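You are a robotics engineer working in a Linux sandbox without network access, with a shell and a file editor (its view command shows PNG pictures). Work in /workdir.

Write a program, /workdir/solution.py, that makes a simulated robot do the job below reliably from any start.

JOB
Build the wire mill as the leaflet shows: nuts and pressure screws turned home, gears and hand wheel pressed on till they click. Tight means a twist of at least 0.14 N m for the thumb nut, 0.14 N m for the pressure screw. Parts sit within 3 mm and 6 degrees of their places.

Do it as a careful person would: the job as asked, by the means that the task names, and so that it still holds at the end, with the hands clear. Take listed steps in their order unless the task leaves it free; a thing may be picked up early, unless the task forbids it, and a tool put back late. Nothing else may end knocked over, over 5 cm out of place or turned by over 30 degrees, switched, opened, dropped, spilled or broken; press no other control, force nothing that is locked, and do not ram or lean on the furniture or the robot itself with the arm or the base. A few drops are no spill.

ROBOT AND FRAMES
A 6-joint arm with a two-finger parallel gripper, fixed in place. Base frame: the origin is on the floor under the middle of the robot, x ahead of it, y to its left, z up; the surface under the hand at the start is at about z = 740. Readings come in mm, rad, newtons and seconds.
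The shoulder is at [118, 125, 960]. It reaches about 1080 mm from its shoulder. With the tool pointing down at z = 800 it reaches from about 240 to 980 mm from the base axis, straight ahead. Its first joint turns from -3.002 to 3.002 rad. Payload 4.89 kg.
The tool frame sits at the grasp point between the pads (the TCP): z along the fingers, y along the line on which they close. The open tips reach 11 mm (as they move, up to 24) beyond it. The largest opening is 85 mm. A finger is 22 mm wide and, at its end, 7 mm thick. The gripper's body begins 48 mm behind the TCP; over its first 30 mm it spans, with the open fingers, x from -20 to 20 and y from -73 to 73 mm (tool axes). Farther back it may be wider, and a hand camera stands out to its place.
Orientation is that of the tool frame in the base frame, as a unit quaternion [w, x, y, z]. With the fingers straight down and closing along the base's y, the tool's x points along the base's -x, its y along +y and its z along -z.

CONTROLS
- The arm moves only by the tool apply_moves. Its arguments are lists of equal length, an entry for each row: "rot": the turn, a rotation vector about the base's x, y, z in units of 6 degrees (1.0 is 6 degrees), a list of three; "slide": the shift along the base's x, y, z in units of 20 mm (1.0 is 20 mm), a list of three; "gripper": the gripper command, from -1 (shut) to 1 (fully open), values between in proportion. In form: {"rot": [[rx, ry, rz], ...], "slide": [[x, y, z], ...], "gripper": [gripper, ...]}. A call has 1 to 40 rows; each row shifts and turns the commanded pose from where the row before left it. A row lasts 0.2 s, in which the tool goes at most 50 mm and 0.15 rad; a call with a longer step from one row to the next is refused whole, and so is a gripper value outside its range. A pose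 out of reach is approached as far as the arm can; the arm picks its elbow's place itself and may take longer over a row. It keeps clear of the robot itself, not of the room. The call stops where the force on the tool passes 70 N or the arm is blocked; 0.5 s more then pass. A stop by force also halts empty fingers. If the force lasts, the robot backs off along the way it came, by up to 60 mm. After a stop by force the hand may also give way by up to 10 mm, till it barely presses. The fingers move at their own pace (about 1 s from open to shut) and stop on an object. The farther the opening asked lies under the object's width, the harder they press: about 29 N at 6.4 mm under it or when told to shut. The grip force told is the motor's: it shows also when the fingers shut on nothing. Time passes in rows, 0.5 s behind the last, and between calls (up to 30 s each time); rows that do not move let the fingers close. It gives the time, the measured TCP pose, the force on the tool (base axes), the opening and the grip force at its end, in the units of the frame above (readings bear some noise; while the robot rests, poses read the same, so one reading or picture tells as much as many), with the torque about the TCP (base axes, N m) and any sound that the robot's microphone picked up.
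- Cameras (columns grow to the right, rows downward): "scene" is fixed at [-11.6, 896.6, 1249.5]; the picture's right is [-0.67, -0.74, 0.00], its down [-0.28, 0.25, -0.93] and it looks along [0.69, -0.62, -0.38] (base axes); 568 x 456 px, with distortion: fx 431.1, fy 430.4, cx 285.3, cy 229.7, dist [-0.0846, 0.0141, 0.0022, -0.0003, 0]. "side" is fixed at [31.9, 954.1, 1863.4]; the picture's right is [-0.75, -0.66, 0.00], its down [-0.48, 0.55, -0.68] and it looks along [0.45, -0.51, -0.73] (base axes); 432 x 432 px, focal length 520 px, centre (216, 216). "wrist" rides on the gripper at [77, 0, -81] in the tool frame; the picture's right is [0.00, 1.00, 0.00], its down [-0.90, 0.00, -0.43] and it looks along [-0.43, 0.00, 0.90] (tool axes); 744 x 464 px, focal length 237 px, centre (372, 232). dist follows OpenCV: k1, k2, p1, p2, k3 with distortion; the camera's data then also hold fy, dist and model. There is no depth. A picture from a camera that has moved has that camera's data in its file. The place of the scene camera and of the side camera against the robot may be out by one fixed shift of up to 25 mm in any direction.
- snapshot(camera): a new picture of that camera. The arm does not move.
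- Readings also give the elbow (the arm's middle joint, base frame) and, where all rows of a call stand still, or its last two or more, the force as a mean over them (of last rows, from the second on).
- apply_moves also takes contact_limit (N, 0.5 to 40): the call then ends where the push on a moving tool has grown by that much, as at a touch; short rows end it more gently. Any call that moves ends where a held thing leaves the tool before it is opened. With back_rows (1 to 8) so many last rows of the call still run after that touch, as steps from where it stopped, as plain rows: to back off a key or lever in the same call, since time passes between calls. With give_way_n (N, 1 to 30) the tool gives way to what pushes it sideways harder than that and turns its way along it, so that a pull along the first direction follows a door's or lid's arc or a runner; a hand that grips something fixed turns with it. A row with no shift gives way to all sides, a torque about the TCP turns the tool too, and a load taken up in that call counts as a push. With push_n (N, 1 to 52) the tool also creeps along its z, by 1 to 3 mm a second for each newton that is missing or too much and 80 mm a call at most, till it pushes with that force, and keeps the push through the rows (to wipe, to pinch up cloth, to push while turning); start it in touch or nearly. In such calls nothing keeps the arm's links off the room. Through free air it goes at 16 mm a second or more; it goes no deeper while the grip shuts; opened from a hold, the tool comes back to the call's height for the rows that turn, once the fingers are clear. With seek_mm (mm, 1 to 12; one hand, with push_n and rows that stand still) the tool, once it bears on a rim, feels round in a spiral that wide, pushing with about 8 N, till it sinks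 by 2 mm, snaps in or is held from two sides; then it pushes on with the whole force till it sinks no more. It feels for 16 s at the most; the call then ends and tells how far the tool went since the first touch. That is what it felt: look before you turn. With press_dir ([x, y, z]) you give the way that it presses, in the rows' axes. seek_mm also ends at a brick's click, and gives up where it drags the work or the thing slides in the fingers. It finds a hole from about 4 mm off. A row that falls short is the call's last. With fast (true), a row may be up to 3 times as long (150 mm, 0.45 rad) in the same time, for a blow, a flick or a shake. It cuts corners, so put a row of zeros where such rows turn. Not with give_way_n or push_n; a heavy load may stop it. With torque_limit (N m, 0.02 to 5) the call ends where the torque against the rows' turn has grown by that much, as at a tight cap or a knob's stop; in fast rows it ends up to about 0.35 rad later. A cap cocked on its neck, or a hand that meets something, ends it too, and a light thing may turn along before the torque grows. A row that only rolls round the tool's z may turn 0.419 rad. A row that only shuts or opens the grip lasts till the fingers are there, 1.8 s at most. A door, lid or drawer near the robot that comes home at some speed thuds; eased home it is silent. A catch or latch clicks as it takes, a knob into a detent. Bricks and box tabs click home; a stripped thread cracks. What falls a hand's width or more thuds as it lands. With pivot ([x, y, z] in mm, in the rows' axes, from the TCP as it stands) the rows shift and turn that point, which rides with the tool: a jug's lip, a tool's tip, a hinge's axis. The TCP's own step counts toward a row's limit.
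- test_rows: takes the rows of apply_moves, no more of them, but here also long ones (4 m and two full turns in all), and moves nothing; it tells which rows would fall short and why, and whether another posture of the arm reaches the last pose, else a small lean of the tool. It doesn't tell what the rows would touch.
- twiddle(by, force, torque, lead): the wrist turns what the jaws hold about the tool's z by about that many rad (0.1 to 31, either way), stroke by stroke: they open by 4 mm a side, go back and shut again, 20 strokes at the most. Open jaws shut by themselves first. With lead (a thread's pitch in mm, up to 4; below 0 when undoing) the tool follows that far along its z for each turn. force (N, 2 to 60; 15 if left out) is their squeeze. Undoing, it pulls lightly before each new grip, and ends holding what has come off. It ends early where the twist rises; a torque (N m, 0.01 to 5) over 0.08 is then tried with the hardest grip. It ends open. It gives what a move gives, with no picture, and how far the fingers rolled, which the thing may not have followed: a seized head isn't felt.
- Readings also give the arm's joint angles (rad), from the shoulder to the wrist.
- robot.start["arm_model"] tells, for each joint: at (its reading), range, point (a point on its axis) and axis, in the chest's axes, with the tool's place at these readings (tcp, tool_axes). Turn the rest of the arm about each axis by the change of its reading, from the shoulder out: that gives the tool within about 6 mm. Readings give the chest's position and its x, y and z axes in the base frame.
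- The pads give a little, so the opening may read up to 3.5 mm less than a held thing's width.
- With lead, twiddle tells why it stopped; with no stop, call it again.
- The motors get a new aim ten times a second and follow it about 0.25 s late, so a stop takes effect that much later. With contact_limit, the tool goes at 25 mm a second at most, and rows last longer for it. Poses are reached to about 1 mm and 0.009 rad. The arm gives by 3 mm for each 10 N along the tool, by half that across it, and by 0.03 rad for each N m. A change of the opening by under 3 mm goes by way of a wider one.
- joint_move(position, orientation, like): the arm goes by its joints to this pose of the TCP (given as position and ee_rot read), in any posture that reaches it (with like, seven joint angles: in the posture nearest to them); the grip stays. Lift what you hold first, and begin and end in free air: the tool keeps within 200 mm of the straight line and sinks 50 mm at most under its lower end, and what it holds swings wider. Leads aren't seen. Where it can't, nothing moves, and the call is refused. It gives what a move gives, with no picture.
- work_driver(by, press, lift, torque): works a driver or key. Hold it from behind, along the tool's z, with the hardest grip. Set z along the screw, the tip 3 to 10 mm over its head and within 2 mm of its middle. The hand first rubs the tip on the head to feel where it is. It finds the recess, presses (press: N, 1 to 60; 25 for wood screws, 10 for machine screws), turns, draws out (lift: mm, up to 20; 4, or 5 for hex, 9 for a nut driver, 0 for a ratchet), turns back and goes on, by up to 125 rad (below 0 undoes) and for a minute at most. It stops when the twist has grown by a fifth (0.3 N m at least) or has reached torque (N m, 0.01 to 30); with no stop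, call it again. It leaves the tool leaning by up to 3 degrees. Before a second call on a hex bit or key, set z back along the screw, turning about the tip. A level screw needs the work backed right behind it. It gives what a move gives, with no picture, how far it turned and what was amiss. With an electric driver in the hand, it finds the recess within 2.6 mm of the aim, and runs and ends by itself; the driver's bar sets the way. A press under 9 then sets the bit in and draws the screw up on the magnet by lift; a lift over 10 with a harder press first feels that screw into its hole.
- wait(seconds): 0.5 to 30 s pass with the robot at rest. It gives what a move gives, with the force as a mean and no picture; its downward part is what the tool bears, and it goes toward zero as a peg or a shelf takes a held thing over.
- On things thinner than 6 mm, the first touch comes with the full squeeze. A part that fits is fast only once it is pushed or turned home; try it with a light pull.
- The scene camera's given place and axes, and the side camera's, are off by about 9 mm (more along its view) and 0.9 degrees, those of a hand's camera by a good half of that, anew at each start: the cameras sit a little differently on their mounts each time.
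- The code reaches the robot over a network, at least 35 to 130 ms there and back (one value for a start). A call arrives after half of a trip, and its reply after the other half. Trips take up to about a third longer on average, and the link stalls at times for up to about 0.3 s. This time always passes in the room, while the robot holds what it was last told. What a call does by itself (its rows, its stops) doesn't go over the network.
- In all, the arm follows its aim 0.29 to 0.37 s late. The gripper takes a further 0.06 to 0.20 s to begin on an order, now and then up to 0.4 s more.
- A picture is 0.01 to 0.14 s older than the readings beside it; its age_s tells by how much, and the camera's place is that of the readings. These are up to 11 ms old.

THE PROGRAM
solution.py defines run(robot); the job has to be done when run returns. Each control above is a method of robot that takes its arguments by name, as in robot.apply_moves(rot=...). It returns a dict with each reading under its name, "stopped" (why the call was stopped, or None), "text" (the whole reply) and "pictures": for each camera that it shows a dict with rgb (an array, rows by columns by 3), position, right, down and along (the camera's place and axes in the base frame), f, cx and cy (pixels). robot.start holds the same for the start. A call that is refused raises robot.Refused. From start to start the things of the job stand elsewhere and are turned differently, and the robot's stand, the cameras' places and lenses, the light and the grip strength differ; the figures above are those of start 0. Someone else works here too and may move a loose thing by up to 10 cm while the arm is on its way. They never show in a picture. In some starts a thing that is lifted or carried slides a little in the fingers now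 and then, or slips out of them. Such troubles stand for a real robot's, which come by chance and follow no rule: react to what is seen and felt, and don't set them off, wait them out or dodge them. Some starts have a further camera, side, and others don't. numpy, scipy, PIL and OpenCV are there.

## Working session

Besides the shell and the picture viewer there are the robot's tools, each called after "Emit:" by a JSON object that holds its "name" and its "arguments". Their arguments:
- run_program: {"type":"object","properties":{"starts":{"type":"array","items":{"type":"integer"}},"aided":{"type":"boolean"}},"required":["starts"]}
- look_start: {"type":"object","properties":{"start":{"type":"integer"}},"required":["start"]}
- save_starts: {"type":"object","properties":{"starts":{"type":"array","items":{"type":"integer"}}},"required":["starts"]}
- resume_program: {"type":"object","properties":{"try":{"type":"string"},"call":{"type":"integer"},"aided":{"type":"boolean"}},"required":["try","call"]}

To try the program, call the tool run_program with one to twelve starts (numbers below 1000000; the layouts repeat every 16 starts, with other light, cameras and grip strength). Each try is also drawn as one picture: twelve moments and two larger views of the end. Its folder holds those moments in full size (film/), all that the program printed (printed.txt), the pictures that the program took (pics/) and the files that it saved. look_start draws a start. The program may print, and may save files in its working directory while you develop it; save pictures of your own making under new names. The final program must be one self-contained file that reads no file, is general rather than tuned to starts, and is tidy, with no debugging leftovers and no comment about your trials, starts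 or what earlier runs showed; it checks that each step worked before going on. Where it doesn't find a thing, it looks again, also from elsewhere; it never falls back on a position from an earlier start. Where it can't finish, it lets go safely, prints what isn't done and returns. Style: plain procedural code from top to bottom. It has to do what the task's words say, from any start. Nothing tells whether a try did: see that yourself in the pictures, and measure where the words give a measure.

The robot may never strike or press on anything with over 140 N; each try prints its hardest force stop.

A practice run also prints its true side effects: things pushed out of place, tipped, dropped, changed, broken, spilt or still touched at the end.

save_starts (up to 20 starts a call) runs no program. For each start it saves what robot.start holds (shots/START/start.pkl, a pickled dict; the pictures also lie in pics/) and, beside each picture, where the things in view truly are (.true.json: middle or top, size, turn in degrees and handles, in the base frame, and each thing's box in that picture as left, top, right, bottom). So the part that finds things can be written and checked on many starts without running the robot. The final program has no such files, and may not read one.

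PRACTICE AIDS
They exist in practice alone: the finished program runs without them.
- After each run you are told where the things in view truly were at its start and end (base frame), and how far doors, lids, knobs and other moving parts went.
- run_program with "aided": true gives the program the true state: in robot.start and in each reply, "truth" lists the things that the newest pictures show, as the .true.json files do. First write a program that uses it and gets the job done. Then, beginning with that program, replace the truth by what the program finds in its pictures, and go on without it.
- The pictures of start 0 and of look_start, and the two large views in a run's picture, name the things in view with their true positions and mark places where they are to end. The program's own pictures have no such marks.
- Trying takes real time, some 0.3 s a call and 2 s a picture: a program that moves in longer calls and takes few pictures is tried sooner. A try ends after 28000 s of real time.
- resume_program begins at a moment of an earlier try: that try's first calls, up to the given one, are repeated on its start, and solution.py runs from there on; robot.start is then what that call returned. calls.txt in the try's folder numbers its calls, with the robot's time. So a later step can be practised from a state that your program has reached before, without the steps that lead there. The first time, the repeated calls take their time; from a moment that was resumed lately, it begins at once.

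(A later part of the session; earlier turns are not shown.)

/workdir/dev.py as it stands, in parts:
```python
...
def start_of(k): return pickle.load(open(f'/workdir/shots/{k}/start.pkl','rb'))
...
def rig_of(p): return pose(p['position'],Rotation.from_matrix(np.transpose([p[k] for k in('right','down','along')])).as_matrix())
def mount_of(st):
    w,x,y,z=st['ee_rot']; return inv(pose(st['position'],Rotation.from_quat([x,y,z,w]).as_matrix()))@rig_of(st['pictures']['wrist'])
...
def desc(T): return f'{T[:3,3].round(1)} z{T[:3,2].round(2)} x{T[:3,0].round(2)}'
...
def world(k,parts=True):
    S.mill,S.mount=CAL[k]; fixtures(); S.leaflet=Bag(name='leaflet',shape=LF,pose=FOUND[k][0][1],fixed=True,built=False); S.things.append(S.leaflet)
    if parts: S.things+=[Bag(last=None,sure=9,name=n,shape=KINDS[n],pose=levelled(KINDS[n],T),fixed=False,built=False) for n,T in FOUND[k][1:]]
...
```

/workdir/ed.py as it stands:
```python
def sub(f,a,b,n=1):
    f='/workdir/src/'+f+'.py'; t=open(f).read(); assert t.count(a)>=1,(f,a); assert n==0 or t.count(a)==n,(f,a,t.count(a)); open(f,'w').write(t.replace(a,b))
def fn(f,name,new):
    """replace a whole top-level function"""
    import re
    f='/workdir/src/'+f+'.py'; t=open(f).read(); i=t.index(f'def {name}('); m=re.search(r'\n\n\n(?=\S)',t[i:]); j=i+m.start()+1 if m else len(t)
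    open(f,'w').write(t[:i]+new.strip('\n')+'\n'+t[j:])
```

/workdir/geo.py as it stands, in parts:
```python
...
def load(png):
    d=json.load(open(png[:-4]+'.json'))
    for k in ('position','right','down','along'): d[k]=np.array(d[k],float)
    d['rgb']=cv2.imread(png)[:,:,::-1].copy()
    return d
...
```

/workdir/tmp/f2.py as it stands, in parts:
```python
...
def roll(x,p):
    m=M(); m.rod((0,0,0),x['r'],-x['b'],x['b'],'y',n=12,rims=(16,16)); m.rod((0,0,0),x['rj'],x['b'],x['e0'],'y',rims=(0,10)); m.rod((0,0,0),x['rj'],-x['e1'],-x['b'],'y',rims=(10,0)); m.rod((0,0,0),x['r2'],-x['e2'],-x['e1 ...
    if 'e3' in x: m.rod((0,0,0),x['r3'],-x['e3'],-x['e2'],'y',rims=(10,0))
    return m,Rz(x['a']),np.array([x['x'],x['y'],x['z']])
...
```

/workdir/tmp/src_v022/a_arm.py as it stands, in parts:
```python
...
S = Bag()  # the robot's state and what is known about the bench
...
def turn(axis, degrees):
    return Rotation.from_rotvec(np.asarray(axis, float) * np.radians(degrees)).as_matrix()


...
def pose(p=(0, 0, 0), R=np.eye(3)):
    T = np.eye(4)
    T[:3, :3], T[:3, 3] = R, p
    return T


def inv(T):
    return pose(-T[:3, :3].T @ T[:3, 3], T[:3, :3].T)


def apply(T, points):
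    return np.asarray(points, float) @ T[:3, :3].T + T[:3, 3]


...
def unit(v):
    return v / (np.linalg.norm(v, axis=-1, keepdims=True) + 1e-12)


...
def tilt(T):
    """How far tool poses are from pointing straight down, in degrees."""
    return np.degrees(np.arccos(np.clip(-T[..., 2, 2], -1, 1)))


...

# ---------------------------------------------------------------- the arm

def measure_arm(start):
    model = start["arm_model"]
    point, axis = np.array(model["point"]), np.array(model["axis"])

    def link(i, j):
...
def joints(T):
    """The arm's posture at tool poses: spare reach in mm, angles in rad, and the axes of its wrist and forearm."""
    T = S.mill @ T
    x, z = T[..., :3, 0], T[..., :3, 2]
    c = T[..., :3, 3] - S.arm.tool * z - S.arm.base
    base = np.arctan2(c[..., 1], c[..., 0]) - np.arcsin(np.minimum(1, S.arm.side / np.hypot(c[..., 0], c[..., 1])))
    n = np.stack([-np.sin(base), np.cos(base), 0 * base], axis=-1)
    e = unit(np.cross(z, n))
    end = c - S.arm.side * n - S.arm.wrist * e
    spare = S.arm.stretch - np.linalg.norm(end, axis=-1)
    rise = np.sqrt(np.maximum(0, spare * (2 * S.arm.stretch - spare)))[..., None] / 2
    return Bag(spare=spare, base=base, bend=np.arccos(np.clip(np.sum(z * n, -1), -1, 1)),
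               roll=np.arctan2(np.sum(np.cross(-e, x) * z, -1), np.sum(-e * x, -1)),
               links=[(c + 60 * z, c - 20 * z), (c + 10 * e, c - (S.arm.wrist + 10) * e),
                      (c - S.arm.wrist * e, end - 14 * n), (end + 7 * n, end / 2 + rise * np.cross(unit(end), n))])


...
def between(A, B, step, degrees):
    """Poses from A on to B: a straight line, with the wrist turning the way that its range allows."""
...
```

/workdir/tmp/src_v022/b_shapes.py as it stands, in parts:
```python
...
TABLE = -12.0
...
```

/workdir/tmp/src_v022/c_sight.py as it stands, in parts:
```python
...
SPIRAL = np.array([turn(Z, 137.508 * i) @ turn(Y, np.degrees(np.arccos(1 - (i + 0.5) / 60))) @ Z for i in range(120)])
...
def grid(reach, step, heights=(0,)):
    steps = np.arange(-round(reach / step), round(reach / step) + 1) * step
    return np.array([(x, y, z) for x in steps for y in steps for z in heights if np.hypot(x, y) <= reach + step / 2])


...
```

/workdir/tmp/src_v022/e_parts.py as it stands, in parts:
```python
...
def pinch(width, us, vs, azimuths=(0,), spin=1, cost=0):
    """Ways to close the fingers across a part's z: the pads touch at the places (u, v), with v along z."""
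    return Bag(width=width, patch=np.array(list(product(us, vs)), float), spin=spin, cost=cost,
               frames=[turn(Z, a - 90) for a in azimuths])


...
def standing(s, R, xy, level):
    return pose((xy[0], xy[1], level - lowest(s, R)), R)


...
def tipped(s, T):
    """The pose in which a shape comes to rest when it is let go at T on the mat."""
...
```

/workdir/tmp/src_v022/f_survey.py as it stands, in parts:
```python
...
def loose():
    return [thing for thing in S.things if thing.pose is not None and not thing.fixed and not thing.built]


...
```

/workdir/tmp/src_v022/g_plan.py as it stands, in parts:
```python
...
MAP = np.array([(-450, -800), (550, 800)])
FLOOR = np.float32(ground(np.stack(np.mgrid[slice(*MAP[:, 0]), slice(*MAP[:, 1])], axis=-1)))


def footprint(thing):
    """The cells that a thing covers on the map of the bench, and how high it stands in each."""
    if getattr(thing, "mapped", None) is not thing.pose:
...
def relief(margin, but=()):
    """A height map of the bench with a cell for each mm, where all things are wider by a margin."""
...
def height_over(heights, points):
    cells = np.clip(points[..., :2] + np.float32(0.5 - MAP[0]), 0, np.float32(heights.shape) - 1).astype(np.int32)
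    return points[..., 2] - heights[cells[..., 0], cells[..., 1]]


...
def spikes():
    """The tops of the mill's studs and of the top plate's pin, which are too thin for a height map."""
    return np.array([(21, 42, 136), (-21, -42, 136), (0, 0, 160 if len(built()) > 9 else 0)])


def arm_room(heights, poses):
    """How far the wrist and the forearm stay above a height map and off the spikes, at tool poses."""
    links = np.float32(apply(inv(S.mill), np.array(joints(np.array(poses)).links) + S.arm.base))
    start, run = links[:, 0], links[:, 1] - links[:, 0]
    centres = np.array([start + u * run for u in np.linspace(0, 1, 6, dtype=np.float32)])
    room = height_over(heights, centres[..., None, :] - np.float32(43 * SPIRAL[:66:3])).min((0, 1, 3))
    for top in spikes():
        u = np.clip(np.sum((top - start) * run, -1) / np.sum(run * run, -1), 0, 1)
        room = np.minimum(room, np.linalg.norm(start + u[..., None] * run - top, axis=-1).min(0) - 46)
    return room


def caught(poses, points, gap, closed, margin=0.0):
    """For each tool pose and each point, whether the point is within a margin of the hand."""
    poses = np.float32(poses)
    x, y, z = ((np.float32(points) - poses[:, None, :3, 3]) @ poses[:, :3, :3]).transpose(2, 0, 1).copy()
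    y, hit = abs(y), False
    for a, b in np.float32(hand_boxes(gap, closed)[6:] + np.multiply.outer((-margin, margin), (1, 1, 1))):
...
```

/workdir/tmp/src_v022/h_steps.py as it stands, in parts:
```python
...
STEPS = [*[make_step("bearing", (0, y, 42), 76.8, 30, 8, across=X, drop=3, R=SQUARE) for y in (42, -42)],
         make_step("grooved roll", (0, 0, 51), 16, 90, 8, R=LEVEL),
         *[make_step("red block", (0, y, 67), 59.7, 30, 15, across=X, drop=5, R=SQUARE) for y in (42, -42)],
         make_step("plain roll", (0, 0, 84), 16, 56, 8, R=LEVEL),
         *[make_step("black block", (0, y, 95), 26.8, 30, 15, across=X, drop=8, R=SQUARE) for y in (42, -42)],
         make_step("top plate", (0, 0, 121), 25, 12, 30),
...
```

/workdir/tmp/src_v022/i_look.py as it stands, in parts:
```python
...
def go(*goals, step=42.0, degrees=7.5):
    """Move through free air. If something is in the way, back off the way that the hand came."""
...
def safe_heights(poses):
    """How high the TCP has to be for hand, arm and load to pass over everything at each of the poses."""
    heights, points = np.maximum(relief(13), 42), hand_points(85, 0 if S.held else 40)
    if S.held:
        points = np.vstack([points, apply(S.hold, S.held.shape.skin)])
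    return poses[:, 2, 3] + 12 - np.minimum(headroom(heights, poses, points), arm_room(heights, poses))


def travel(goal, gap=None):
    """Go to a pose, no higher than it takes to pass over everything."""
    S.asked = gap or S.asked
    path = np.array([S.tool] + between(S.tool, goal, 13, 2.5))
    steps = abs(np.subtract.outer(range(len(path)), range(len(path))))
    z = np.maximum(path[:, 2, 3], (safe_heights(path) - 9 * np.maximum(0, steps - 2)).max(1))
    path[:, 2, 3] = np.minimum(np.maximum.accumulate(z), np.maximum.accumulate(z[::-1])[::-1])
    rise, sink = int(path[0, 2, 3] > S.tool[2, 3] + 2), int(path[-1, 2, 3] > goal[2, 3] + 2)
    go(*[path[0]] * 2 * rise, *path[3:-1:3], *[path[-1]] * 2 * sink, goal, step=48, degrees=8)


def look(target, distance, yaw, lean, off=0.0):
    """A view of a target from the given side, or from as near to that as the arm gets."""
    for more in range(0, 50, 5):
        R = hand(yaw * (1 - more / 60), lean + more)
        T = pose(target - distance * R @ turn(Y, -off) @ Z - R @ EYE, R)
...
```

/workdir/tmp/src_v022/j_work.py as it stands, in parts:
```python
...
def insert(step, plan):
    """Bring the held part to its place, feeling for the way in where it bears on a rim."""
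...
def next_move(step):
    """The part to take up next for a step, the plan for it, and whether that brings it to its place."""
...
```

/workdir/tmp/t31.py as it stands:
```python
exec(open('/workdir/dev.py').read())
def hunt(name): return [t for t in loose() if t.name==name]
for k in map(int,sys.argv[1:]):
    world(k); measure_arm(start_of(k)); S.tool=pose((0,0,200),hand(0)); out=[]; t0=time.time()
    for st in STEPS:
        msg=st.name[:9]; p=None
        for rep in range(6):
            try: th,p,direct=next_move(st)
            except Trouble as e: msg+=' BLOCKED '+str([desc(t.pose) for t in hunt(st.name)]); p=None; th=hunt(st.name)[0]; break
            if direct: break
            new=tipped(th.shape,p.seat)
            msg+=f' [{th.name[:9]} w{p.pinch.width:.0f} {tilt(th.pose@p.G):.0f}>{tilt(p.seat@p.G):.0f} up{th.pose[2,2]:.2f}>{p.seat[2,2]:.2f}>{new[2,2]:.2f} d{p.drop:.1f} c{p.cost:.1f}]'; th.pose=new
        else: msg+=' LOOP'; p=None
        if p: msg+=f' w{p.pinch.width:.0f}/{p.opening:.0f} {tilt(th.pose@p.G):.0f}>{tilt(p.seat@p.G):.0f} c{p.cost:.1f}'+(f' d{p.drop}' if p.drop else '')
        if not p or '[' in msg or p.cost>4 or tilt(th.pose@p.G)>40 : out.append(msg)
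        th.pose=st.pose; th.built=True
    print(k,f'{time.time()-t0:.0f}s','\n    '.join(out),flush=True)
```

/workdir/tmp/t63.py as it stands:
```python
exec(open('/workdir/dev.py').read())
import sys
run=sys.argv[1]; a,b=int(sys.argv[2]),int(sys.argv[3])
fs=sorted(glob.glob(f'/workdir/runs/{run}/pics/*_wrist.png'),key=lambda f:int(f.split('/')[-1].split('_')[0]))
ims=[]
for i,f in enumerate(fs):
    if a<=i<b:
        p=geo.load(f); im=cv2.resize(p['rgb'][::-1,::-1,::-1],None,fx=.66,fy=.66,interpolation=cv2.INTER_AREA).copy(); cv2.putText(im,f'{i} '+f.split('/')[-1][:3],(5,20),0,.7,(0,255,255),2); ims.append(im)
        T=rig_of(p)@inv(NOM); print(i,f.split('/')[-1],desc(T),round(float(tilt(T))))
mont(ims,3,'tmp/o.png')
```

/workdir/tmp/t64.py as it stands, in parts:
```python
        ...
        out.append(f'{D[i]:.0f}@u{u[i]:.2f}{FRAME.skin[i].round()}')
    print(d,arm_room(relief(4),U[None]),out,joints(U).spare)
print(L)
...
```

```bash
cd /workdir && python tmp/t31.py 12 8 7 15 > tmp/before.txt; cat tmp/before.txt; cat > tmp/e1.py <<'E'
from ed import *
sub('a_arm','''    rise = np.sqrt(np.maximum(0, spare * (2 * S.arm.stretch - spare)))[..., None] / 2
''','''    rise = np.sqrt(np.maximum(0, spare * (2 * S.arm.stretch - spare)))[..., None] / 2
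    elbow, last = end / 2 + rise * np.cross(unit(end), n), end + 7 * n
''')
sub('a_arm','''(c - S.arm.wrist * e, end - 14 * n), (end + 7 * n, end / 2 + rise * np.cross(unit(end), n))])''',
 '''(c - S.arm.wrist * e, last), (last + 9 * unit(last - elbow), elbow)])''')
sub('a_arm','''# ---------------------------------------------------------------- the arm

''','''# ---------------------------------------------------------------- the arm

GIRTHS = np.float32([48, 52, 45, 60])  # the radii of the wrist's three links and of the forearm


''')
fn('g_plan','arm_room','''def arm_room(heights, poses):
    """How far the wrist and the forearm stay off all that a height map shows and off the spikes, at tool poses."""
    links = np.float32(apply(inv(S.mill), np.array(joints(np.array(poses)).links) + S.arm.base))
    cells, room = 6 * np.argwhere(heights[::6, ::6] > 45), np.full(len(poses), np.inf)
    tops = np.float32(np.vstack([np.c_[cells + MAP[0], heights[tuple(cells.T)]], spikes()]))
    for (start, end), girth in zip(links, GIRTHS):
        undersides = np.linspace(start, end, 6)[..., None, :] - np.float32(girth * SPIRAL[:66:6])
        room = np.minimum(room, height_over(heights, undersides).min((0, 2)))
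        low = np.minimum(start, end)[:, 2] - girth < tops[:, 2].max() + 20
        start, run = start[low], (end - start)[low]
        along = run @ tops.T - np.sum(run * start, 1, keepdims=True)
        square = np.sum(run * run, 1, keepdims=True)
        u = np.clip(along / square, 0, 1)
        gaps = cdist(start, tops, "sqeuclidean") + u * (u * square - 2 * along)
        room[low] = np.minimum(room[low], np.sqrt(abs(gaps.min(1))) - girth)
    return room
''')
fn('i_look','travel','''def travel(goal, gap=None):
    """Go to a pose, no higher than it takes to pass over everything, drawing in where the way is out of reach."""
    S.asked = gap or S.asked
    path = np.array([S.tool] + between(S.tool, goal, 13, 2.5))
    steps = abs(np.subtract.outer(range(len(path)), range(len(path))))
    for _ in range(3):
        z = np.maximum(path[:, 2, 3], (safe_heights(path) - 9 * np.maximum(0, steps - 2)).max(1))
        path[:, 2, 3] = np.minimum(np.maximum.accumulate(z), np.maximum.accumulate(z[::-1])[::-1])
        short = np.maximum(0, 6 - joints(path).spare)[:, None]
        if short.max() < 1:
            break
        path[:, :2, 3] += short * unit(apply(inv(S.mill), S.arm.base)[:2] - path[:, :2, 3])
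    rise, sink = int(path[0, 2, 3] > S.tool[2, 3] + 2), int(path[-1, 2, 3] > goal[2, 3] + 2)
    go(*[path[0]] * 2 * rise, *path[3:-1:3], *[path[-1]] * 2 * sink, goal, step=48, degrees=8)
''')
E
PYTHONPATH=. python tmp/e1.py; cat src/0_head.py
```

```text
12 135s bearing w23/30 36>0 c4.6
    bearing [bearing w40 27>16 up0.94>0.93>1.00 d0.0 c7.8] w23/38 0>0 c1.5 d2.5
    white gea [pressure  w50 0>0 up1.00>1.00>1.00 d0.0 c0.9] w32/50 0>0 c3.1 d5.0
    black gea [pressure  w50 0>0 up1.00>1.00>1.00 d0.0 c1.0] w32/50 38>38 c4.1 d10.0
8 39s thumb nut [thumb nut w22 30>30 up1.00>1.00>1.00 d0.0 c2.6] w22/37 0>0 c1.2
    black gea w32/50 38>38 c4.1 d10.0
    hand whee [pressure  w50 0>0 up1.00>1.00>1.00 d0.0 c0.9] w72/85 7>7 c1.6
7 79s bearing [bearing w23 24>23 up0.92>0.93>1.00 d0.0 c2.5] w23/38 0>0 c1.5 d2.5
    bearing [bearing w34 0>0 up1.00>1.00>1.00 d0.0 c1.0] w23/38 0>0 c1.5 d2.5
    thumb nut [thumb nut w22 38>31 up-0.00>0.93>1.00 d0.0 c3.2] w22/37 0>0 c1.2
    black gea [pressure  w50 7>8 up1.00>1.00>1.00 d0.0 c1.0] w32/50 38>38 c4.1 d10.0
15 50s bearing [bearing w34 0>0 up1.00>1.00>1.00 d0.0 c2.9] w23/38 0>0 c1.4 d2.5
    red block [red block w32 30>30 up-0.00>0.00>0.00 d0.0 c2.7] [red block w34 22>46 up0.00>0.93>1.00 d0.0 c1.9] w23/38 0>0 c1.5 d2.5
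    black gea w32/50 38>38 c4.1 d10.0
    pinion [pinion w30 30>53 up-0.20>0.93>1.00 d4.0 c5.1] w56/74 0>0 c1.6
"""Builds the wire mill from its parts, as the leaflet shows."""
from functools import cache
from itertools import combinations, product
from types import SimpleNamespace as Bag

import cv2
import numpy as np
from scipy.linalg import block_diag
from scipy.optimize import least_squares
from scipy.spatial import ConvexHull
from scipy.spatial.transform import Rotation
```

```bash
cd /workdir && cat > tmp/e1.py <<'E'
from ed import *
sub('0_head','''from scipy.spatial import ConvexHull
''','''from scipy.spatial import ConvexHull
from scipy.spatial.distance import cdist
''')
E
PYTHONPATH=. python tmp/e1.py; cat > tmp/t69.py <<'E'
exec(open('/workdir/dev.py').read())
world(12,False); measure_arm(start_of(12)); H=relief(1); H4=relief(4)
for k in range(12):
    out=pickle.load(open(f'runs/023_start{12+16*k}/probe.pkl','rb'))
    print([(o[:2],arm_room(H,[o[2]]).round(1)[0],arm_room(H4,[o[2]]).round(1)[0]) for o in out if o[3]])
E
python tmp/t69.py | sed 's/np.float64//g'; (python tmp/t31.py 12 15 > tmp/a1.txt & python tmp/t31.py 8 7 > tmp/a2.txt; wait); cat tmp/a1.txt tmp/a2.txt; python tmp/t68.py | sed -n 3,14p
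```

```text
[((0, 0), (-0.4), (-0.7)), ((-30, 0), (0.7), (-1.7)), ((-55, 0), (1.4), (-2.1))]
[((30, 0), (-1.0), (-1.0)), ((60, 0), (-6.4), (-6.5)), ((-45, 0), (1.0), (-2.8))]
[((-15, 0), (0.0), (-1.2)), ((-65, 0), (1.3), (-0.6))]
[((-75, 0), (1.4), (-0.6))]
[((-88, 0), (0.7), (-0.8))]
[((0, 25), (-1.2), (-1.2)), ((0, 42), (-1.5), (-1.5))]
[((0, -30), (-1.0), (-1.8)), ((0, -70), (-1.9), (-2.4)), ((0, -130), (-1.9), (-2.6))]
[((0, 55), (-1.5), (-1.5))]
[((127, -20), (-4.4), (-4.8)), ((127, 0), (1.4), (1.4)), ((127, -40), (-3.4), (-4.8))]
[((95, -20), (4.5), (1.8)), ((155, -20), (-1.7), (-1.7))]
[((-40, 30), (-0.8), (-3.0))]
[((-40, -40), (-1.2), (-1.2)), ((-55, -50), (-1.1), (-1.1))]
12 262s bearing w23/30 36>0 c4.6
    bearing [bearing w40 27>16 up0.94>0.93>1.00 d0.0 c7.8] w23/38 0>0 c1.5 d2.5
    white gea [pressure  w50 0>0 up1.00>1.00>1.00 d0.0 c0.9] w32/50 0>0 c3.1 d5.0
    black gea [pressure  w50 0>0 up1.00>1.00>1.00 d0.0 c1.0] w32/50 38>38 c4.1 d10.0
15 99s bearing [bearing w34 0>0 up1.00>1.00>1.00 d0.0 c2.9] w23/38 0>0 c1.4 d2.5
    red block [red block w32 30>30 up-0.00>0.00>0.00 d0.0 c2.7] [red block w34 22>46 up0.00>0.93>1.00 d0.0 c1.9] w23/38 0>0 c1.5 d2.5
    black gea w32/50 38>38 c4.1 d10.0
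    pinion [pinion w30 30>53 up-0.20>0.93>1.00 d4.0 c5.1] w56/74 0>0 c1.6
8 119s thumb nut [thumb nut w22 30>30 up1.00>1.00>1.00 d0.0 c2.8] w22/37 0>0 c1.2
    black gea w32/50 38>38 c4.1 d10.0
    hand whee [pressure  w50 0>0 up1.00>1.00>1.00 d0.0 c0.9] w72/85 7>7 c1.6
7 109s bearing [bearing w23 24>23 up0.92>0.93>1.00 d0.0 c2.5] w23/38 0>0 c1.5 d2.5
    bearing [bearing w34 0>0 up1.00>1.00>1.00 d0.0 c1.0] w23/38 0>0 c1.5 d2.5
    thumb nut [thumb nut w22 38>31 up-0.00>0.93>1.00 d0.0 c3.2] w22/37 0>0 c1.2
    black gea [pressure  w50 7>8 up1.00>1.00>1.00 d0.0 c1.0] w32/50 38>38 c4.1 d10.0
0 [ 10.4 206.9  37.2] z[ 0.07  0.11 -0.99] x[0.5  0.86 0.13] 16.0 
    [ 10.   5.   5.  23.  40.  60.  81. 102. 121. 128.] 
    [ 92. 122. 122. 149. 176. 185. 185. 185. 185. 185.] 
    [156. 156. 156. 154. 152. 150. 148. 146. 144. 143.]
20 [ 11.1 206.6  37.2] z[ 0.02  0.13 -0.99] x[0.17 0.98 0.13] 10.0 
    [  8.   6.   6.  19.  36.  56.  79. 100. 121. 128.] 
    [ 92. 122. 122. 149. 176. 185. 185. 185. 185. 185.] 
    [135. 135. 135. 137. 138. 139. 141. 142. 143. 143.]
40 [ 12.3 204.1  38.2] z[-0.04  0.25 -0.97] x[-0.17  0.95  0.26] 20.0 
    [ 14.  10.  10.  32.  52.  76. 102. 127. 151. 160.] 
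    [ 92. 123. 123. 150. 177. 186. 187. 187. 187. 186.] 
    [113. 113. 113. 118. 123. 128. 132. 137. 141. 143.]
```

```bash
cd /workdir && sed -i 's/GIRTHS = np.float32(\[48, 52, 45, 60\])/GIRTHS = np.float32([48, 54, 45, 60])/' src/a_arm.py && python -m cProfile -s tottime tmp/t31.py 8 2>&1 | head -24 | cut -c1-150; cat > tmp/t70.py <<'E'
exec(open('/workdir/dev.py').read())
world(8); H=relief(4); print((H[::6,::6]>45).sum(), (H[::6,::6]>75).sum()); print(S.leaflet.pose, apply(S.leaflet.pose,LF.hull).round())
world(8); S.things.remove(S.leaflet);H=relief(4); print((H[::6,::6]>45).sum(), (H[::6,::6]>75).sum())
E
python tmp/t70.py
```

```text
8 106s thumb nut [thumb nut w22 30>30 up1.00>1.00>1.00 d0.0 c2.8] w22/37 0>0 c1.2
    black gea w32/50 38>38 c4.1 d10.0
    hand whee [pressure  w50 0>0 up1.00>1.00>1.00 d0.0 c0.9] w72/85 7>7 c1.6
         10174374 function calls (10158193 primitive calls) in 115.313 seconds

   Ordered by: internal time

   ncalls  tottime  percall  cumtime  percall filename:lineno(function)
      440   41.229    0.094   69.485    0.158 g_plan.py:64(arm_room)
     1760   15.190    0.009   15.190    0.009 {built-in method scipy.spatial._distance_pybind.cdist_sqeuclidean}
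     2859    7.047    0.002    9.988    0.003 g_plan.py:36(height_over)
    22135    6.894    0.000    6.894    0.000 _methods.py:98(_clip)
   113591    4.710    0.000    4.710    0.000 {method 'reduce' of 'numpy.ufunc' objects}
     1099    2.929    0.003    8.755    0.008 g_plan.py:41(headroom)
    81729    2.642    0.000    7.762    0.000 numeric.py:1556(cross)
       28    2.472    0.088    5.039    0.180 g_plan.py:97(grasps)
       26    2.238    0.086   87.063    3.349 g_plan.py:179(plan_step)
     1010    1.936    0.002    4.040    0.004 a_arm.py:90(joints)
   498146    1.834    0.000    2.752    0.000 numeric.py:1420(normalize_axis_tuple)
       28    1.663    0.059   88.033    3.144 g_plan.py:127(likely_grasps)
      707    1.370    0.002    1.572    0.002 g_plan.py:82(caught)
       84    1.330    0.016    1.330    0.016 {method 'argsort' of 'numpy.ndarray' objects}
   412817    1.266    0.000    1.266    0.000 {method 'astype' of 'numpy.ndarray' objects}
   249067    1.252    0.000    4.635    0.000 numeric.py:1482(moveaxis)
1871 1446
[[  1.     0.01   0.   159.  ]
 [ -0.01   1.     0.   -14.  ]
 [  0.     0.     1.   -12.  ]
 [  0.     0.     0.     1.  ]] [[ 158. -228.  -12.]
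 [ 160.  200.  -12.]
 [ 309. -229.  250.]
 [ 312.  199.  250.]
 [ 313. -229.  250.]
 [ 316.  199.  250.]
 [ 348. -229.  -12.]
 [ 348. -229.  -10.]
 [ 350.  199.  -12.]
 [ 350.  199.  -10.]]
277 64
```

```bash
cd /workdir && cat > tmp/e1.py <<'E'
from ed import *
fn('g_plan','arm_room','''def arm_room(heights, poses):
    """How far the wrist and the forearm stay above a height map and off the mill's corners, at tool poses."""
    links = np.float32(apply(inv(S.mill), np.array(joints(np.array(poses)).links) + S.arm.base))
    tops = np.c_[ROUND_MILL, -height_over(heights, np.insert(ROUND_MILL, 2, 0, axis=1))]
    tops, room = np.float32(np.vstack([tops[tops[:, 2] > 60], spikes()])), np.full(len(poses), np.inf)
    for (start, end), girth in zip(links, GIRTHS):
        undersides = np.linspace(start, end, 6)[..., None, :] - np.float32(girth * SPIRAL[:66:4])
        room = np.minimum(room, height_over(heights, undersides).min((0, 2)))
        low = np.minimum(start, end)[:, 2] - girth < tops[:, 2].max() + 20
        start, run = start[low], (end - start)[low]
        along, square = run @ tops.T - np.sum(run * start, 1)[:, None], np.sum(run * run, 1)[:, None]
        u = np.clip(along / square, 0, 1)
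        gaps = cdist(start, tops, "sqeuclidean") + u * (u * square - 2 * along)
        room[low] = np.minimum(room[low], np.sqrt(abs(gaps.min(1))) - girth)
    return room
''')
sub('g_plan','''axis=-1)))


def footprint''','''axis=-1)))
ROUND_MILL = grid(110, 6)[:, :2]


def footprint''')
E
PYTHONPATH=. python tmp/e1.py; grep -n -A6 "^def grid" src/*.py; python tmp/t69.py | sed 's/np.float64//g';  python -m cProfile -s tottime tmp/t31.py 8 2>&1 | head -14 | cut -c1-150
```

```text
src/c_sight.py:270:def grid(reach, step, heights=(0,)):
src/c_sight.py-271-    steps = np.arange(-round(reach / step), round(reach / step) + 1) * step
src/c_sight.py-272-    return np.array([(x, y, z) for x in steps for y in steps for z in heights if np.hypot(x, y) <= reach + step / 2])
src/c_sight.py-273-
src/c_sight.py-274-
src/c_sight.py-275-def twin(s, T, near):
src/c_sight.py-276-    """Of the poses that look the same as T, the one that is turned least from near."""
[((0, 0), (-0.6), (-0.7)), ((-30, 0), (0.2), (-2.6)), ((-55, 0), (1.0), (-3.6))]
[((30, 0), (-0.2), (-2.4)), ((60, 0), (-6.4), (-6.5)), ((-45, 0), (0.1), (-4.2))]
[((-15, 0), (-0.1), (-1.6)), ((-65, 0), (0.2), (0.2))]
[((-75, 0), (0.3), (-0.6))]
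[((-88, 0), (-0.6), (-0.6))]
[((0, 25), (-1.0), (-1.4)), ((0, 42), (-0.9), (-2.4))]
[((0, -30), (-1.3), (-2.0)), ((0, -70), (-2.1), (-2.5)), ((0, -130), (-2.2), (-2.7))]
[((0, 55), (-0.7), (-2.9))]
[((127, -20), (-6.6), (-6.8)), ((127, 0), (-0.5), (-0.5)), ((127, -40), (-5.9), (-7.1))]
[((95, -20), (2.3), (-1.3)), ((155, -20), (-2.8), (-5.1))]
[((-40, 30), (-1.6), (-3.6))]
[((-40, -40), (-0.4), (-2.5)), ((-55, -50), (-0.9), (-1.3))]
8 41s thumb nut [thumb nut w22 30>30 up1.00>1.00>1.00 d0.0 c2.8] w22/37 0>0 c1.2
    black gea w32/50 38>38 c4.1 d10.0
    hand whee [pressure  w50 0>0 up1.00>1.00>1.00 d0.0 c0.9] w72/85 7>7 c1.6
         10182041 function calls (10165859 primitive calls) in 54.935 seconds

   Ordered by: internal time

   ncalls  tottime  percall  cumtime  percall filename:lineno(function)
     3299    6.794    0.002    9.574    0.003 g_plan.py:37(height_over)
      440    3.277    0.007   10.405    0.024 g_plan.py:65(arm_room)
    22575    2.766    0.000    2.766    0.000 _methods.py:98(_clip)
    81701    2.679    0.000    7.924    0.000 numeric.py:1556(cross)
     1099    2.375    0.002    7.146    0.007 g_plan.py:42(headroom)
       28    2.237    0.080    4.576    0.163 g_plan.py:97(grasps)
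```

```bash
cd /workdir && cat tmp/t64.py; python tmp/t63.py 022_start76 16 40 | cut -c1-110
```

```text
exec(open('/workdir/dev.py').read())
st=start_of(12); measure_arm(st); m=st['arm_model']; print(m.keys())
world(12)
fs=sorted(glob.glob(f'/workdir/runs/022_start76/pics/*_wrist.png'))
N=rig_of(geo.load(fs[0])); N=inv(pose(st['position'],Rotation.from_quat(np.roll(st['ee_rot'],-1)).as_matrix()))@N
T=inv(S.mill)@rig_of(geo.load(fs[25]))@inv(N); print(desc(T))
for d in (0,14,30,44,58):
    U=T@pose(d*Z); L=apply(inv(S.mill),np.array(joints(U[None]).links)+S.arm.base)[:,:,0]
    out=[]
    for a,b in L:
        u=np.clip((FRAME.skin-a)@(b-a)/((b-a)@(b-a)),0,1); D=np.linalg.norm(a+u[:,None]*(b-a)-FRAME.skin,axis=1); i=D.argmin()
        out.append(f'{D[i]:.0f}@u{u[i]:.2f}{FRAME.skin[i].round()}')
    print(d,arm_room(relief(4),U[None]),out,joints(U).spare)
print(L)
a=[cv2.resize(cv2.imread(f'runs/022_start76/film/{f}.png'),None,fx=1.4,fy=1.4) for f in ('08_179s','10_245s')]; print(a[0].shape); mont(a,2,'tmp/o.png')
16 039_wrist.png [797.8 143.6 821.7] z[ 0.2  -0.55 -0.81] x[-0.94 -0.33 -0.01] 36
17 048_wrist.png [ 858.7 -162.3  926.4] z[-0. -0. -1.] x[-0.7   0.71 -0.  ] 4
18 059_wrist.png [ 879.3 -151.7  925.1] z[ 0.31  0.14 -0.94] x[-0.85 -0.4  -0.34] 20
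19 062_wrist.png [1046.5 -109.9  825.7] z[ 0.45  0.01 -0.89] x[ 0.75 -0.54  0.37] 27
20 072_wrist.png [1054.3 -110.6  917. ] z[ 0.5   0.03 -0.86] x[-0.86 -0.06 -0.5 ] 30
21 074_wrist.png [1043.3  -99.7  915.7] z[ 0.4  -0.4  -0.82] x[-0.58  0.58 -0.57] 35
22 076_wrist.png [1027.3  -49.8  901.8] z[ 0.32 -0.75 -0.57] x[-0.23  0.52 -0.82] 55
23 079_wrist.png [1040.3  -18.8  843.5] z[ 0.37 -0.06 -0.92] x[-0.91  0.14 -0.38] 23
24 085_wrist.png [1032.1   -5.4  810.9] z[ 0.37 -0.1  -0.92] x[-0.89  0.23 -0.38] 23
25 093_wrist.png [1044.5  -73.4  811.3] z[ 0.6  -0.37 -0.71] x[ 0.6  -0.37  0.7 ] 45
26 099_wrist.png [1057.8  -71.3  916.7] z[ 0.42  0.07 -0.9 ] x[-0.89 -0.14 -0.42] 25
27 101_wrist.png [1044.3  -73.8  916.7] z[ 0.35 -0.35 -0.87] x[-0.61  0.61 -0.5 ] 30
28 103_wrist.png [1018.4  -13.2  902.1] z[ 0.32 -0.75 -0.57] x[-0.23  0.52 -0.82] 55
29 106_wrist.png [1044.7  -74.9  809.3] z[ 0.6  -0.37 -0.71] x[ 0.6  -0.37  0.7 ] 45
30 111_wrist.png [1056.1  -73.2  916.5] z[ 0.42  0.07 -0.9 ] x[-0.89 -0.14 -0.42] 25
31 114_wrist.png [1043.6  -74.3  915.8] z[ 0.36 -0.35 -0.86] x[-0.61  0.61 -0.5 ] 31
32 116_wrist.png [1017.7  -13.5  902.3] z[ 0.32 -0.75 -0.57] x[-0.23  0.53 -0.82] 55
33 119_wrist.png [1001.7   36.7  907.1] z[ 0.23 -0.73 -0.64] x[-0.2   0.61 -0.76] 50
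34 121_wrist.png [1026.5  -23.   915.9] z[ 0.29 -0.3  -0.91] x[-0.64  0.64 -0.42] 25
35 124_wrist.png [1029.6  -11.8  915.9] z[ 0.41  0.06 -0.91] x[-0.89 -0.14 -0.42] 25
36 127_wrist.png [1046.2  -75.   810.6] z[ 0.6  -0.37 -0.71] x[ 0.6  -0.38  0.7 ] 45
37 129_wrist.png [1081.8 -105.1  915.3] z[ 0.57 -0.01 -0.82] x[-0.82  0.02 -0.57] 35
38 131_wrist.png [1068.3  -78.2  911.2] z[ 0.5 -0.5 -0.7] x[-0.5   0.5  -0.71] 45
39 133_wrist.png [1060.2  -45.9  897.8] z[ 0.43 -0.71 -0.54] x[-0.29  0.46 -0.84] 57
```

View /workdir/tmp/o.png

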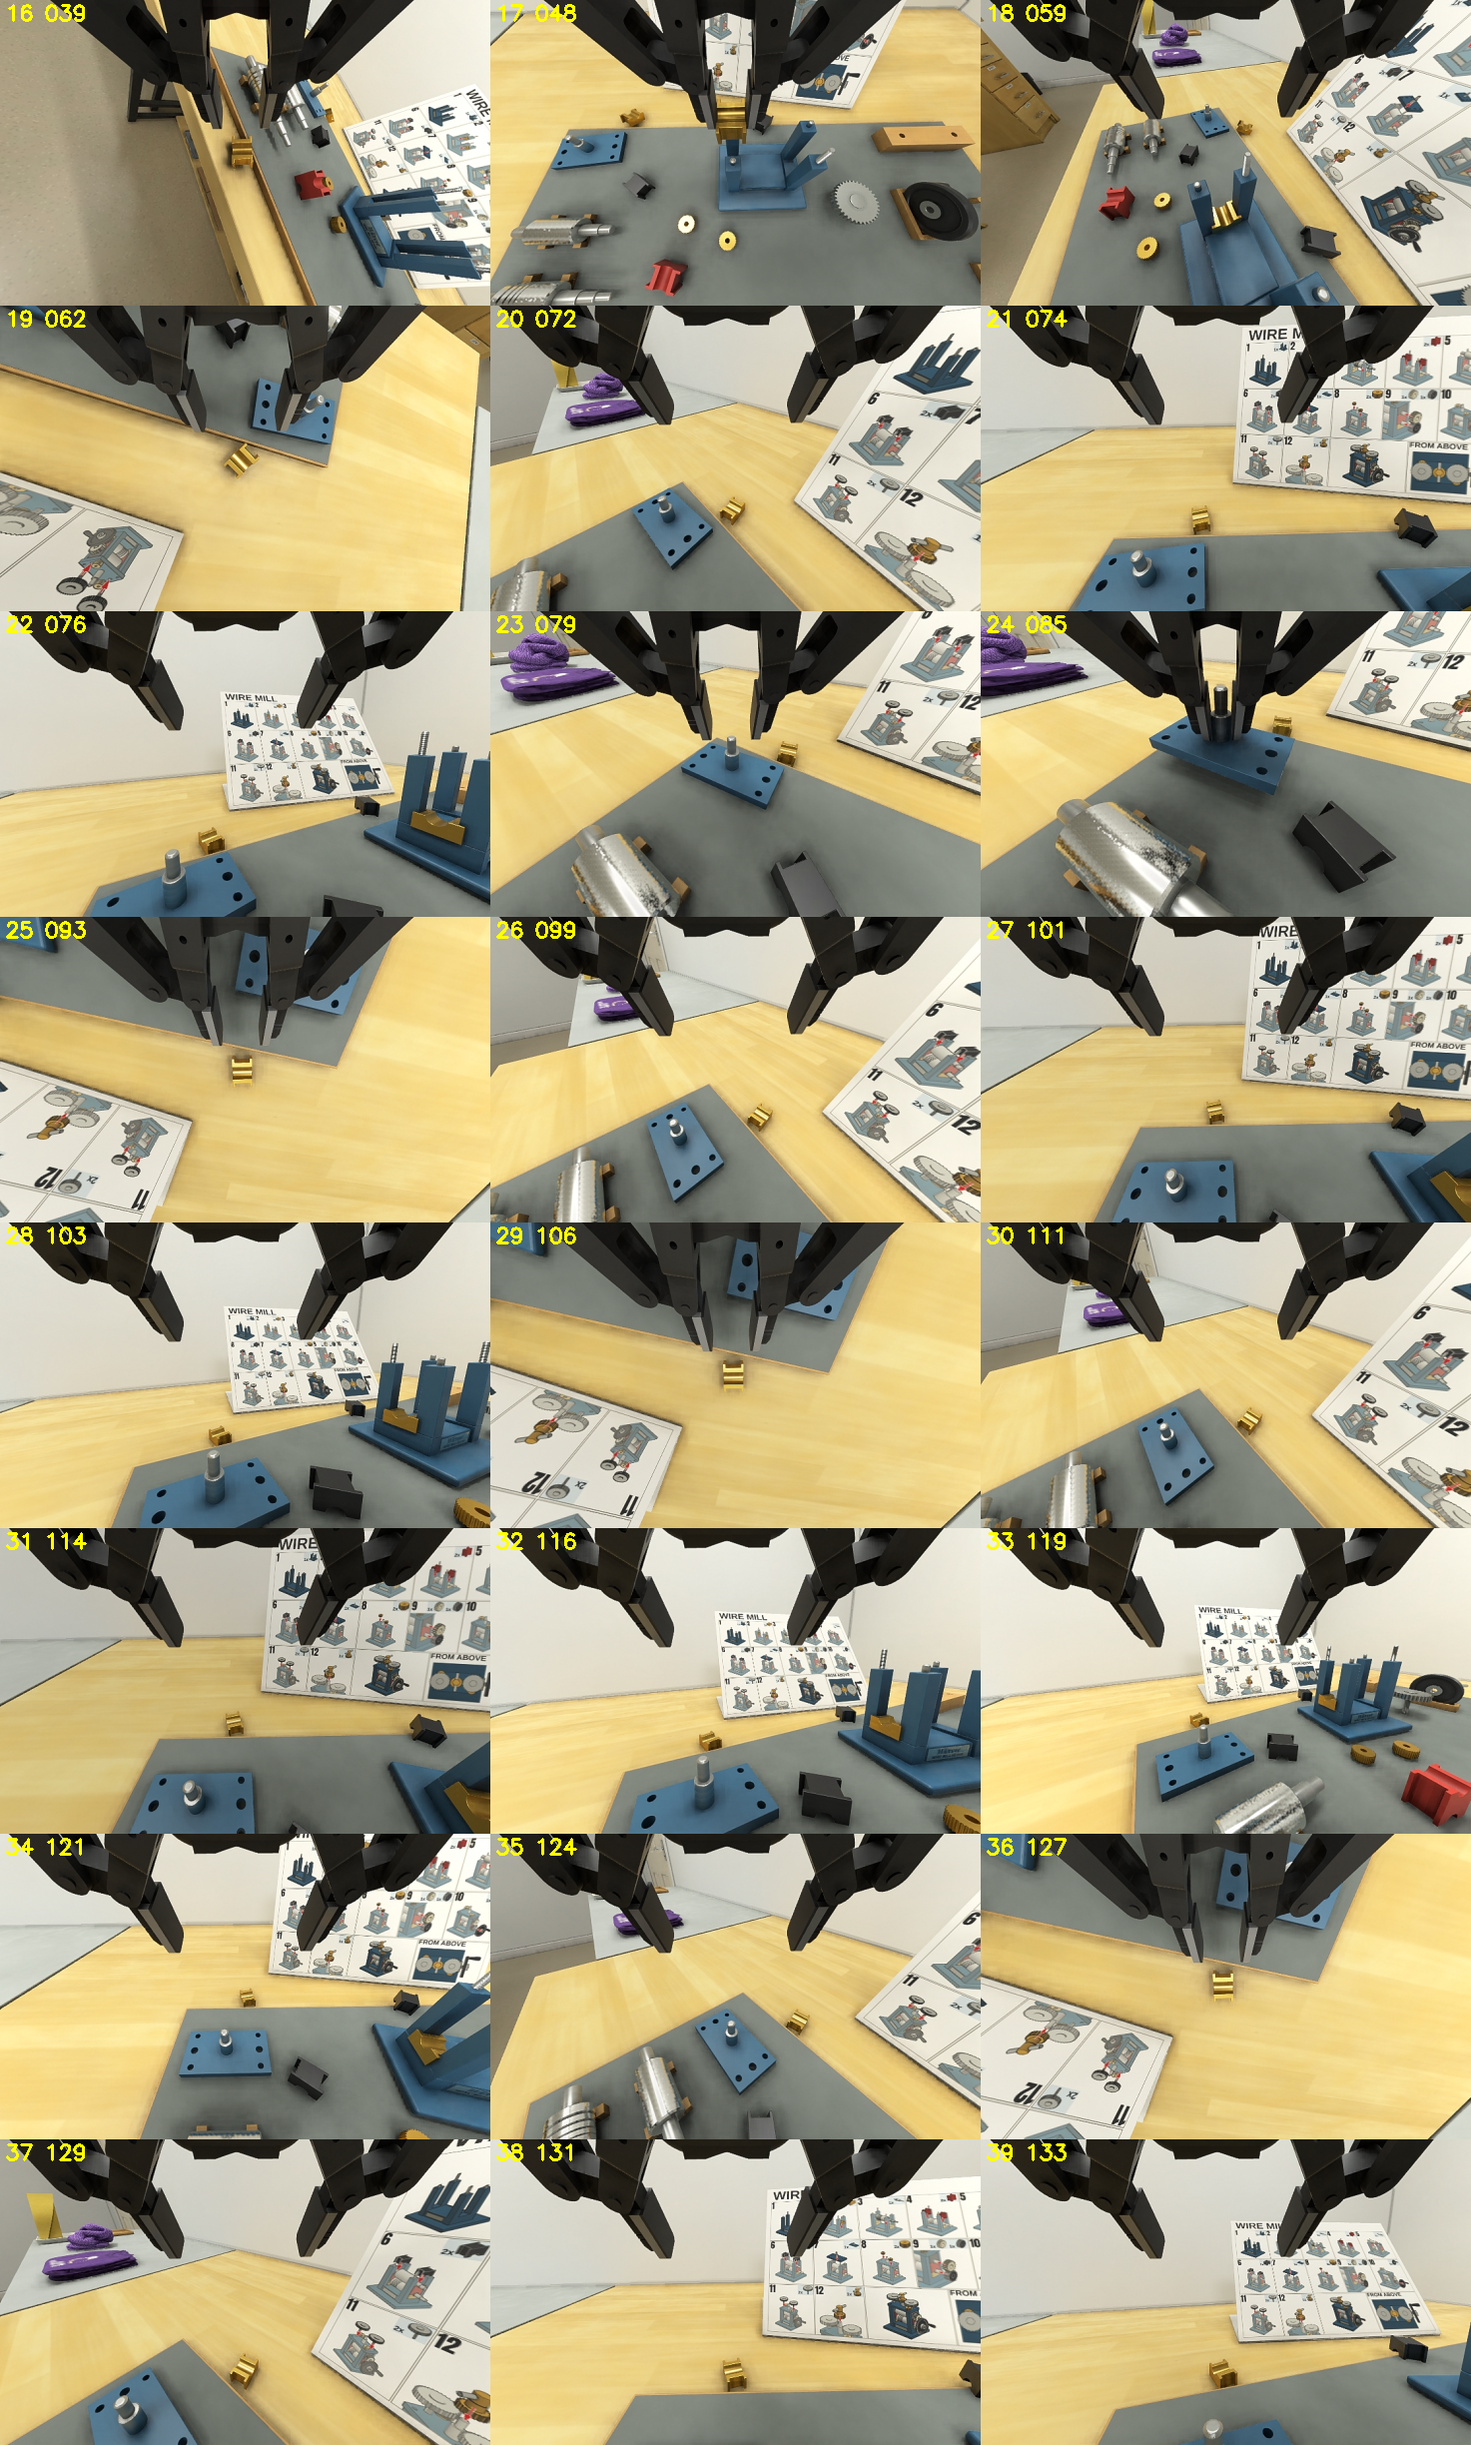

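```bash
cd /workdir && grep -n -A32 "^def bearing_shape\|^def block_kind\|^def bearing_kind" src/e_parts.py | head -90; grep -n -A12 "^def pinch" src/*.py; cat > tmp/t71.py <<'E'
exec(open('/workdir/dev.py').read())
def hunt(name): return [t for t in loose() if t.name==name]
world(12); st=start_of(12); measure_arm(st); S.asked=40
fs=sorted(glob.glob(f'/workdir/runs/022_start76/pics/*_wrist.png'))
N=rig_of(geo.load(fs[0])); N=inv(pose(st['position'],Rotation.from_quat(np.roll(st['ee_rot'],-1)).as_matrix()))@N
T=inv(S.mill)@rig_of(geo.load(fs[25]))@inv(N); S.tool=T
b=hunt('bearing'); b.sort(key=lambda t:t.pose[0,3]); b[0].pose=STEPS[0].pose; b[0].built=True; th=b[1]; print(desc(th.pose)); s=th.shape
p=apply(T,(0,0,66)); y=T[:3,1]; y=unit(y*(1,1,0)); yaw0=np.degrees(np.arctan2(-y[0],y[1])); print(p,yaw0)
keep=[(t,t.pose) for t in loose()]
for d in (0,-20,20,45,70,90,120):
    for t,P in keep: t.pose=P
    th.pose=standing(s,turn(Z,yaw0+d),p[:2]); S.failed=[]
    msg=''
    for rep in range(6):
        try: t,pl,direct=next_move(STEPS[1])
        except Trouble as e: msg+=' '+str(e); break
        U=t.pose@pl.G
        msg+=f' [{t.name} {direct} w{pl.pinch.width:.0f} tilt{tilt(U):.0f} room{arm_room(relief(1),[U])[0]:.0f} spare{joints(U).spare:.0f} c{pl.cost:.1f}]'
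        if direct: break
        t.pose=tipped(t.shape,pl.seat)
    print(d,msg,flush=True)
E
python tmp/t71.py
```

```text
src/e_parts.py:31:def pinch(width, us, vs, azimuths=(0,), spin=1, cost=0):
src/e_parts.py-32-    """Ways to close the fingers across a part's z: the pads touch at the places (u, v), with v along z."""
src/e_parts.py-33-    return Bag(width=width, patch=np.array(list(product(us, vs)), float), spin=spin, cost=cost,
src/e_parts.py-34-               frames=[turn(Z, a - 90) for a in azimuths])
src/e_parts.py-35-
src/e_parts.py-36-
src/e_parts.py-37-def across(radius, z0, z1):
src/e_parts.py-38-    return pinch(2 * radius, [0], np.linspace(z0, z1, 9), range(0, 180, 30), 8)
src/e_parts.py-39-
src/e_parts.py-40-
src/e_parts.py-41-def end_on(width, us, vs):
src/e_parts.py-42-    """The way to close the fingers along a part's z: the pads touch at the places (x, y)."""
src/e_parts.py-43-    return Bag(**vars(pinch(width, us, vs)) | {"frames": [turn(X, -90)]})
[126.  239.5   1.6] z[ 0.31 -0.17  0.94] x[ 0.51  0.86 -0.01]
[ 85.76 200.87  12.21] -166.89359894623064Traceback (most recent call last):
  File "/workdir/tmp/t71.py", line 12, in <module>
    th.pose=standing(s,turn(Z,yaw0+d),p[:2]); S.failed=[]
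            ~~~~~~~~^^^^^^^^^^^^^^^^^^^^^^^^
TypeError: standing() missing 1 required positional argument: 'level'
```

```bash
cd /workdir && grep -n -A8 "^def standing\|^def ground" src/*.py; grep -n "^MAT\|^BENCH\|^TABLE" src/*.py; cat > tmp/t72.py <<'E'
exec(open('/workdir/dev.py').read())
world(12); st=start_of(12); measure_arm(st); S.asked=40
fs=sorted(glob.glob(f'/workdir/runs/022_start76/pics/*_wrist.png'))
N=rig_of(geo.load(fs[0])); N=inv(pose(st['position'],Rotation.from_quat(np.roll(st['ee_rot'],-1)).as_matrix()))@N
for i,(u,v) in ((19,(241,460-306)),(25,(241,1072-918))):
    p=geo.load(fs[i]); C=inv(S.mill)@rig_of(p); u,v=744-u/.66,464-v/.66
    d=C[:3,:3]@((u-p['cx'])/p['f'],(v-p['cy'])/p['f'],1); print(desc(C@inv(N)), C[:3,3]+d*(0-C[2,3])/d[2])
print(N, mount_of(st))
E
python tmp/t72.py
```

```text
src/e_parts.py:89:def ground(points):
src/e_parts.py-90-    """The height of the board or the table under points."""
src/e_parts.py-91-    return np.where(within(points, BOARD), 0.0, TABLE)
src/e_parts.py-92-
src/e_parts.py-93-
src/e_parts.py-94-def lowest(s, R):
src/e_parts.py-95-    return (s.hull @ R[2]).min()
src/e_parts.py-96-
src/e_parts.py-97-
--
src/e_parts.py:106:def standing(s, R, xy, level):
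src/e_parts.py-107-    return pose((xy[0], xy[1], level - lowest(s, R)), R)
src/e_parts.py-108-
src/e_parts.py-109-
src/e_parts.py-110-def lying_flat(s, T, within):
src/e_parts.py-111-    """The pose nearest to T in which the shape rests level on the board or the table, if one is that near."""
src/e_parts.py-112-    ups = s.rests @ T[:3, :3].T
src/e_parts.py-113-    up = ups[ups[:, 2].argmax()]
src/e_parts.py-114-    if s.round:
src/b_shapes.py:6:TABLE = -12.0
src/b_shapes.py:8:BENCH = np.array([(-243, -700, TABLE), (420, 690, TABLE)])
src/d_find.py:7:MAT = finish(board_shape())
[ 72.9 163.3  77.9] z[ 0.31  0.33 -0.89] x[0.91 0.15 0.37] [124.15 234.28   0.  ]
[ 40.4 190.4  59. ] z[ 0.69  0.16 -0.71] x[0.69 0.16 0.71] [128.04 244.83   0.  ]
[[ -0.    -0.9   -0.43 104.68]
 [  1.    -0.     0.   -38.6 ]
 [ -0.    -0.43   0.9  -53.52]
 [  0.     0.     0.     1.  ]] [[ -0.    -0.9   -0.43  77.3 ]
 [  1.    -0.     0.     0.09]
 [ -0.    -0.43   0.9  -81.4 ]
 [  0.     0.     0.     1.  ]]
```

```bash
cd /workdir && grep -n "^BOARD" src/*.py; cat > tmp/t71.py <<'E'
exec(open('/workdir/dev.py').read())
def hunt(name): return [t for t in loose() if t.name==name]
world(12); st=start_of(12); measure_arm(st); S.asked=40
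fs=sorted(glob.glob(f'/workdir/runs/022_start76/pics/*_wrist.png'))
T=inv(S.mill)@rig_of(geo.load(fs[25]))@inv(mount_of(st)); S.tool=T; print(desc(T),[arm_room(relief(1),[T@pose(d*Z)])[0].round() for d in (0,20,40,58)])
b=hunt('bearing'); b.sort(key=lambda t:t.pose[0,3]); b[0].pose=STEPS[0].pose; b[0].built=True; th=b[1]; print(desc(th.pose)); s=th.shape
p=apply(T,(0,0,68)); y=T[:3,1]; y=unit(y*(1,1,0)); yaw0=np.degrees(np.arctan2(-y[0],y[1])); print(p,yaw0)
keep=[(t,t.pose) for t in loose()]
for d in [float(a) for a in sys.argv[1:]]:
    for t,P in keep: t.pose=P
    th.pose=standing(s,turn(Z,yaw0+d),(133,246),TABLE); S.failed=[]
    msg=''
    for rep in range(6):
        try: t,pl,direct=next_move(STEPS[1])
        except Trouble as e: msg+=' '+str(e); break
        U=t.pose@pl.G
        msg+=f' [{t.name} {direct} w{pl.pinch.width:.0f} tilt{tilt(U):.0f} room{arm_room(relief(1),[U])[0]:.0f} spare{joints(U).spare:.0f} c{pl.cost:.1f}]'
        if direct: break
        t.pose=tipped(t.shape,pl.seat)
    print(d,msg,flush=True)
E
python tmp/t71.py 0 -20 20 & python tmp/t71.py 45 70 90 120 | tail -4; wait
```

```text
src/b_shapes.py:7:BOARD = np.array([(-195, -380, TABLE), (105, 360, 0)])
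[ 69.6 236.9  58.5] z[ 0.69  0.16 -0.71] x[0.69 0.16 0.71] [np.float64(6.0), np.float64(-13.0), np.float64(-29.0), np.float64(-39.0)]
[126.  239.5   1.6] z[ 0.31 -0.17  0.94] x[ 0.51  0.86 -0.01]
[116.32 247.64  10.26] -166.9291316159261
0.0  there is no way to grasp the bearing
45.0  there is no way to grasp the bearing
70.0  there is no way to grasp the bearing
90.0  there is no way to grasp the bearing
120.0  there is no way to grasp the bearing
-20.0  there is no way to grasp the bearing
20.0  there is no way to grasp the bearing
```

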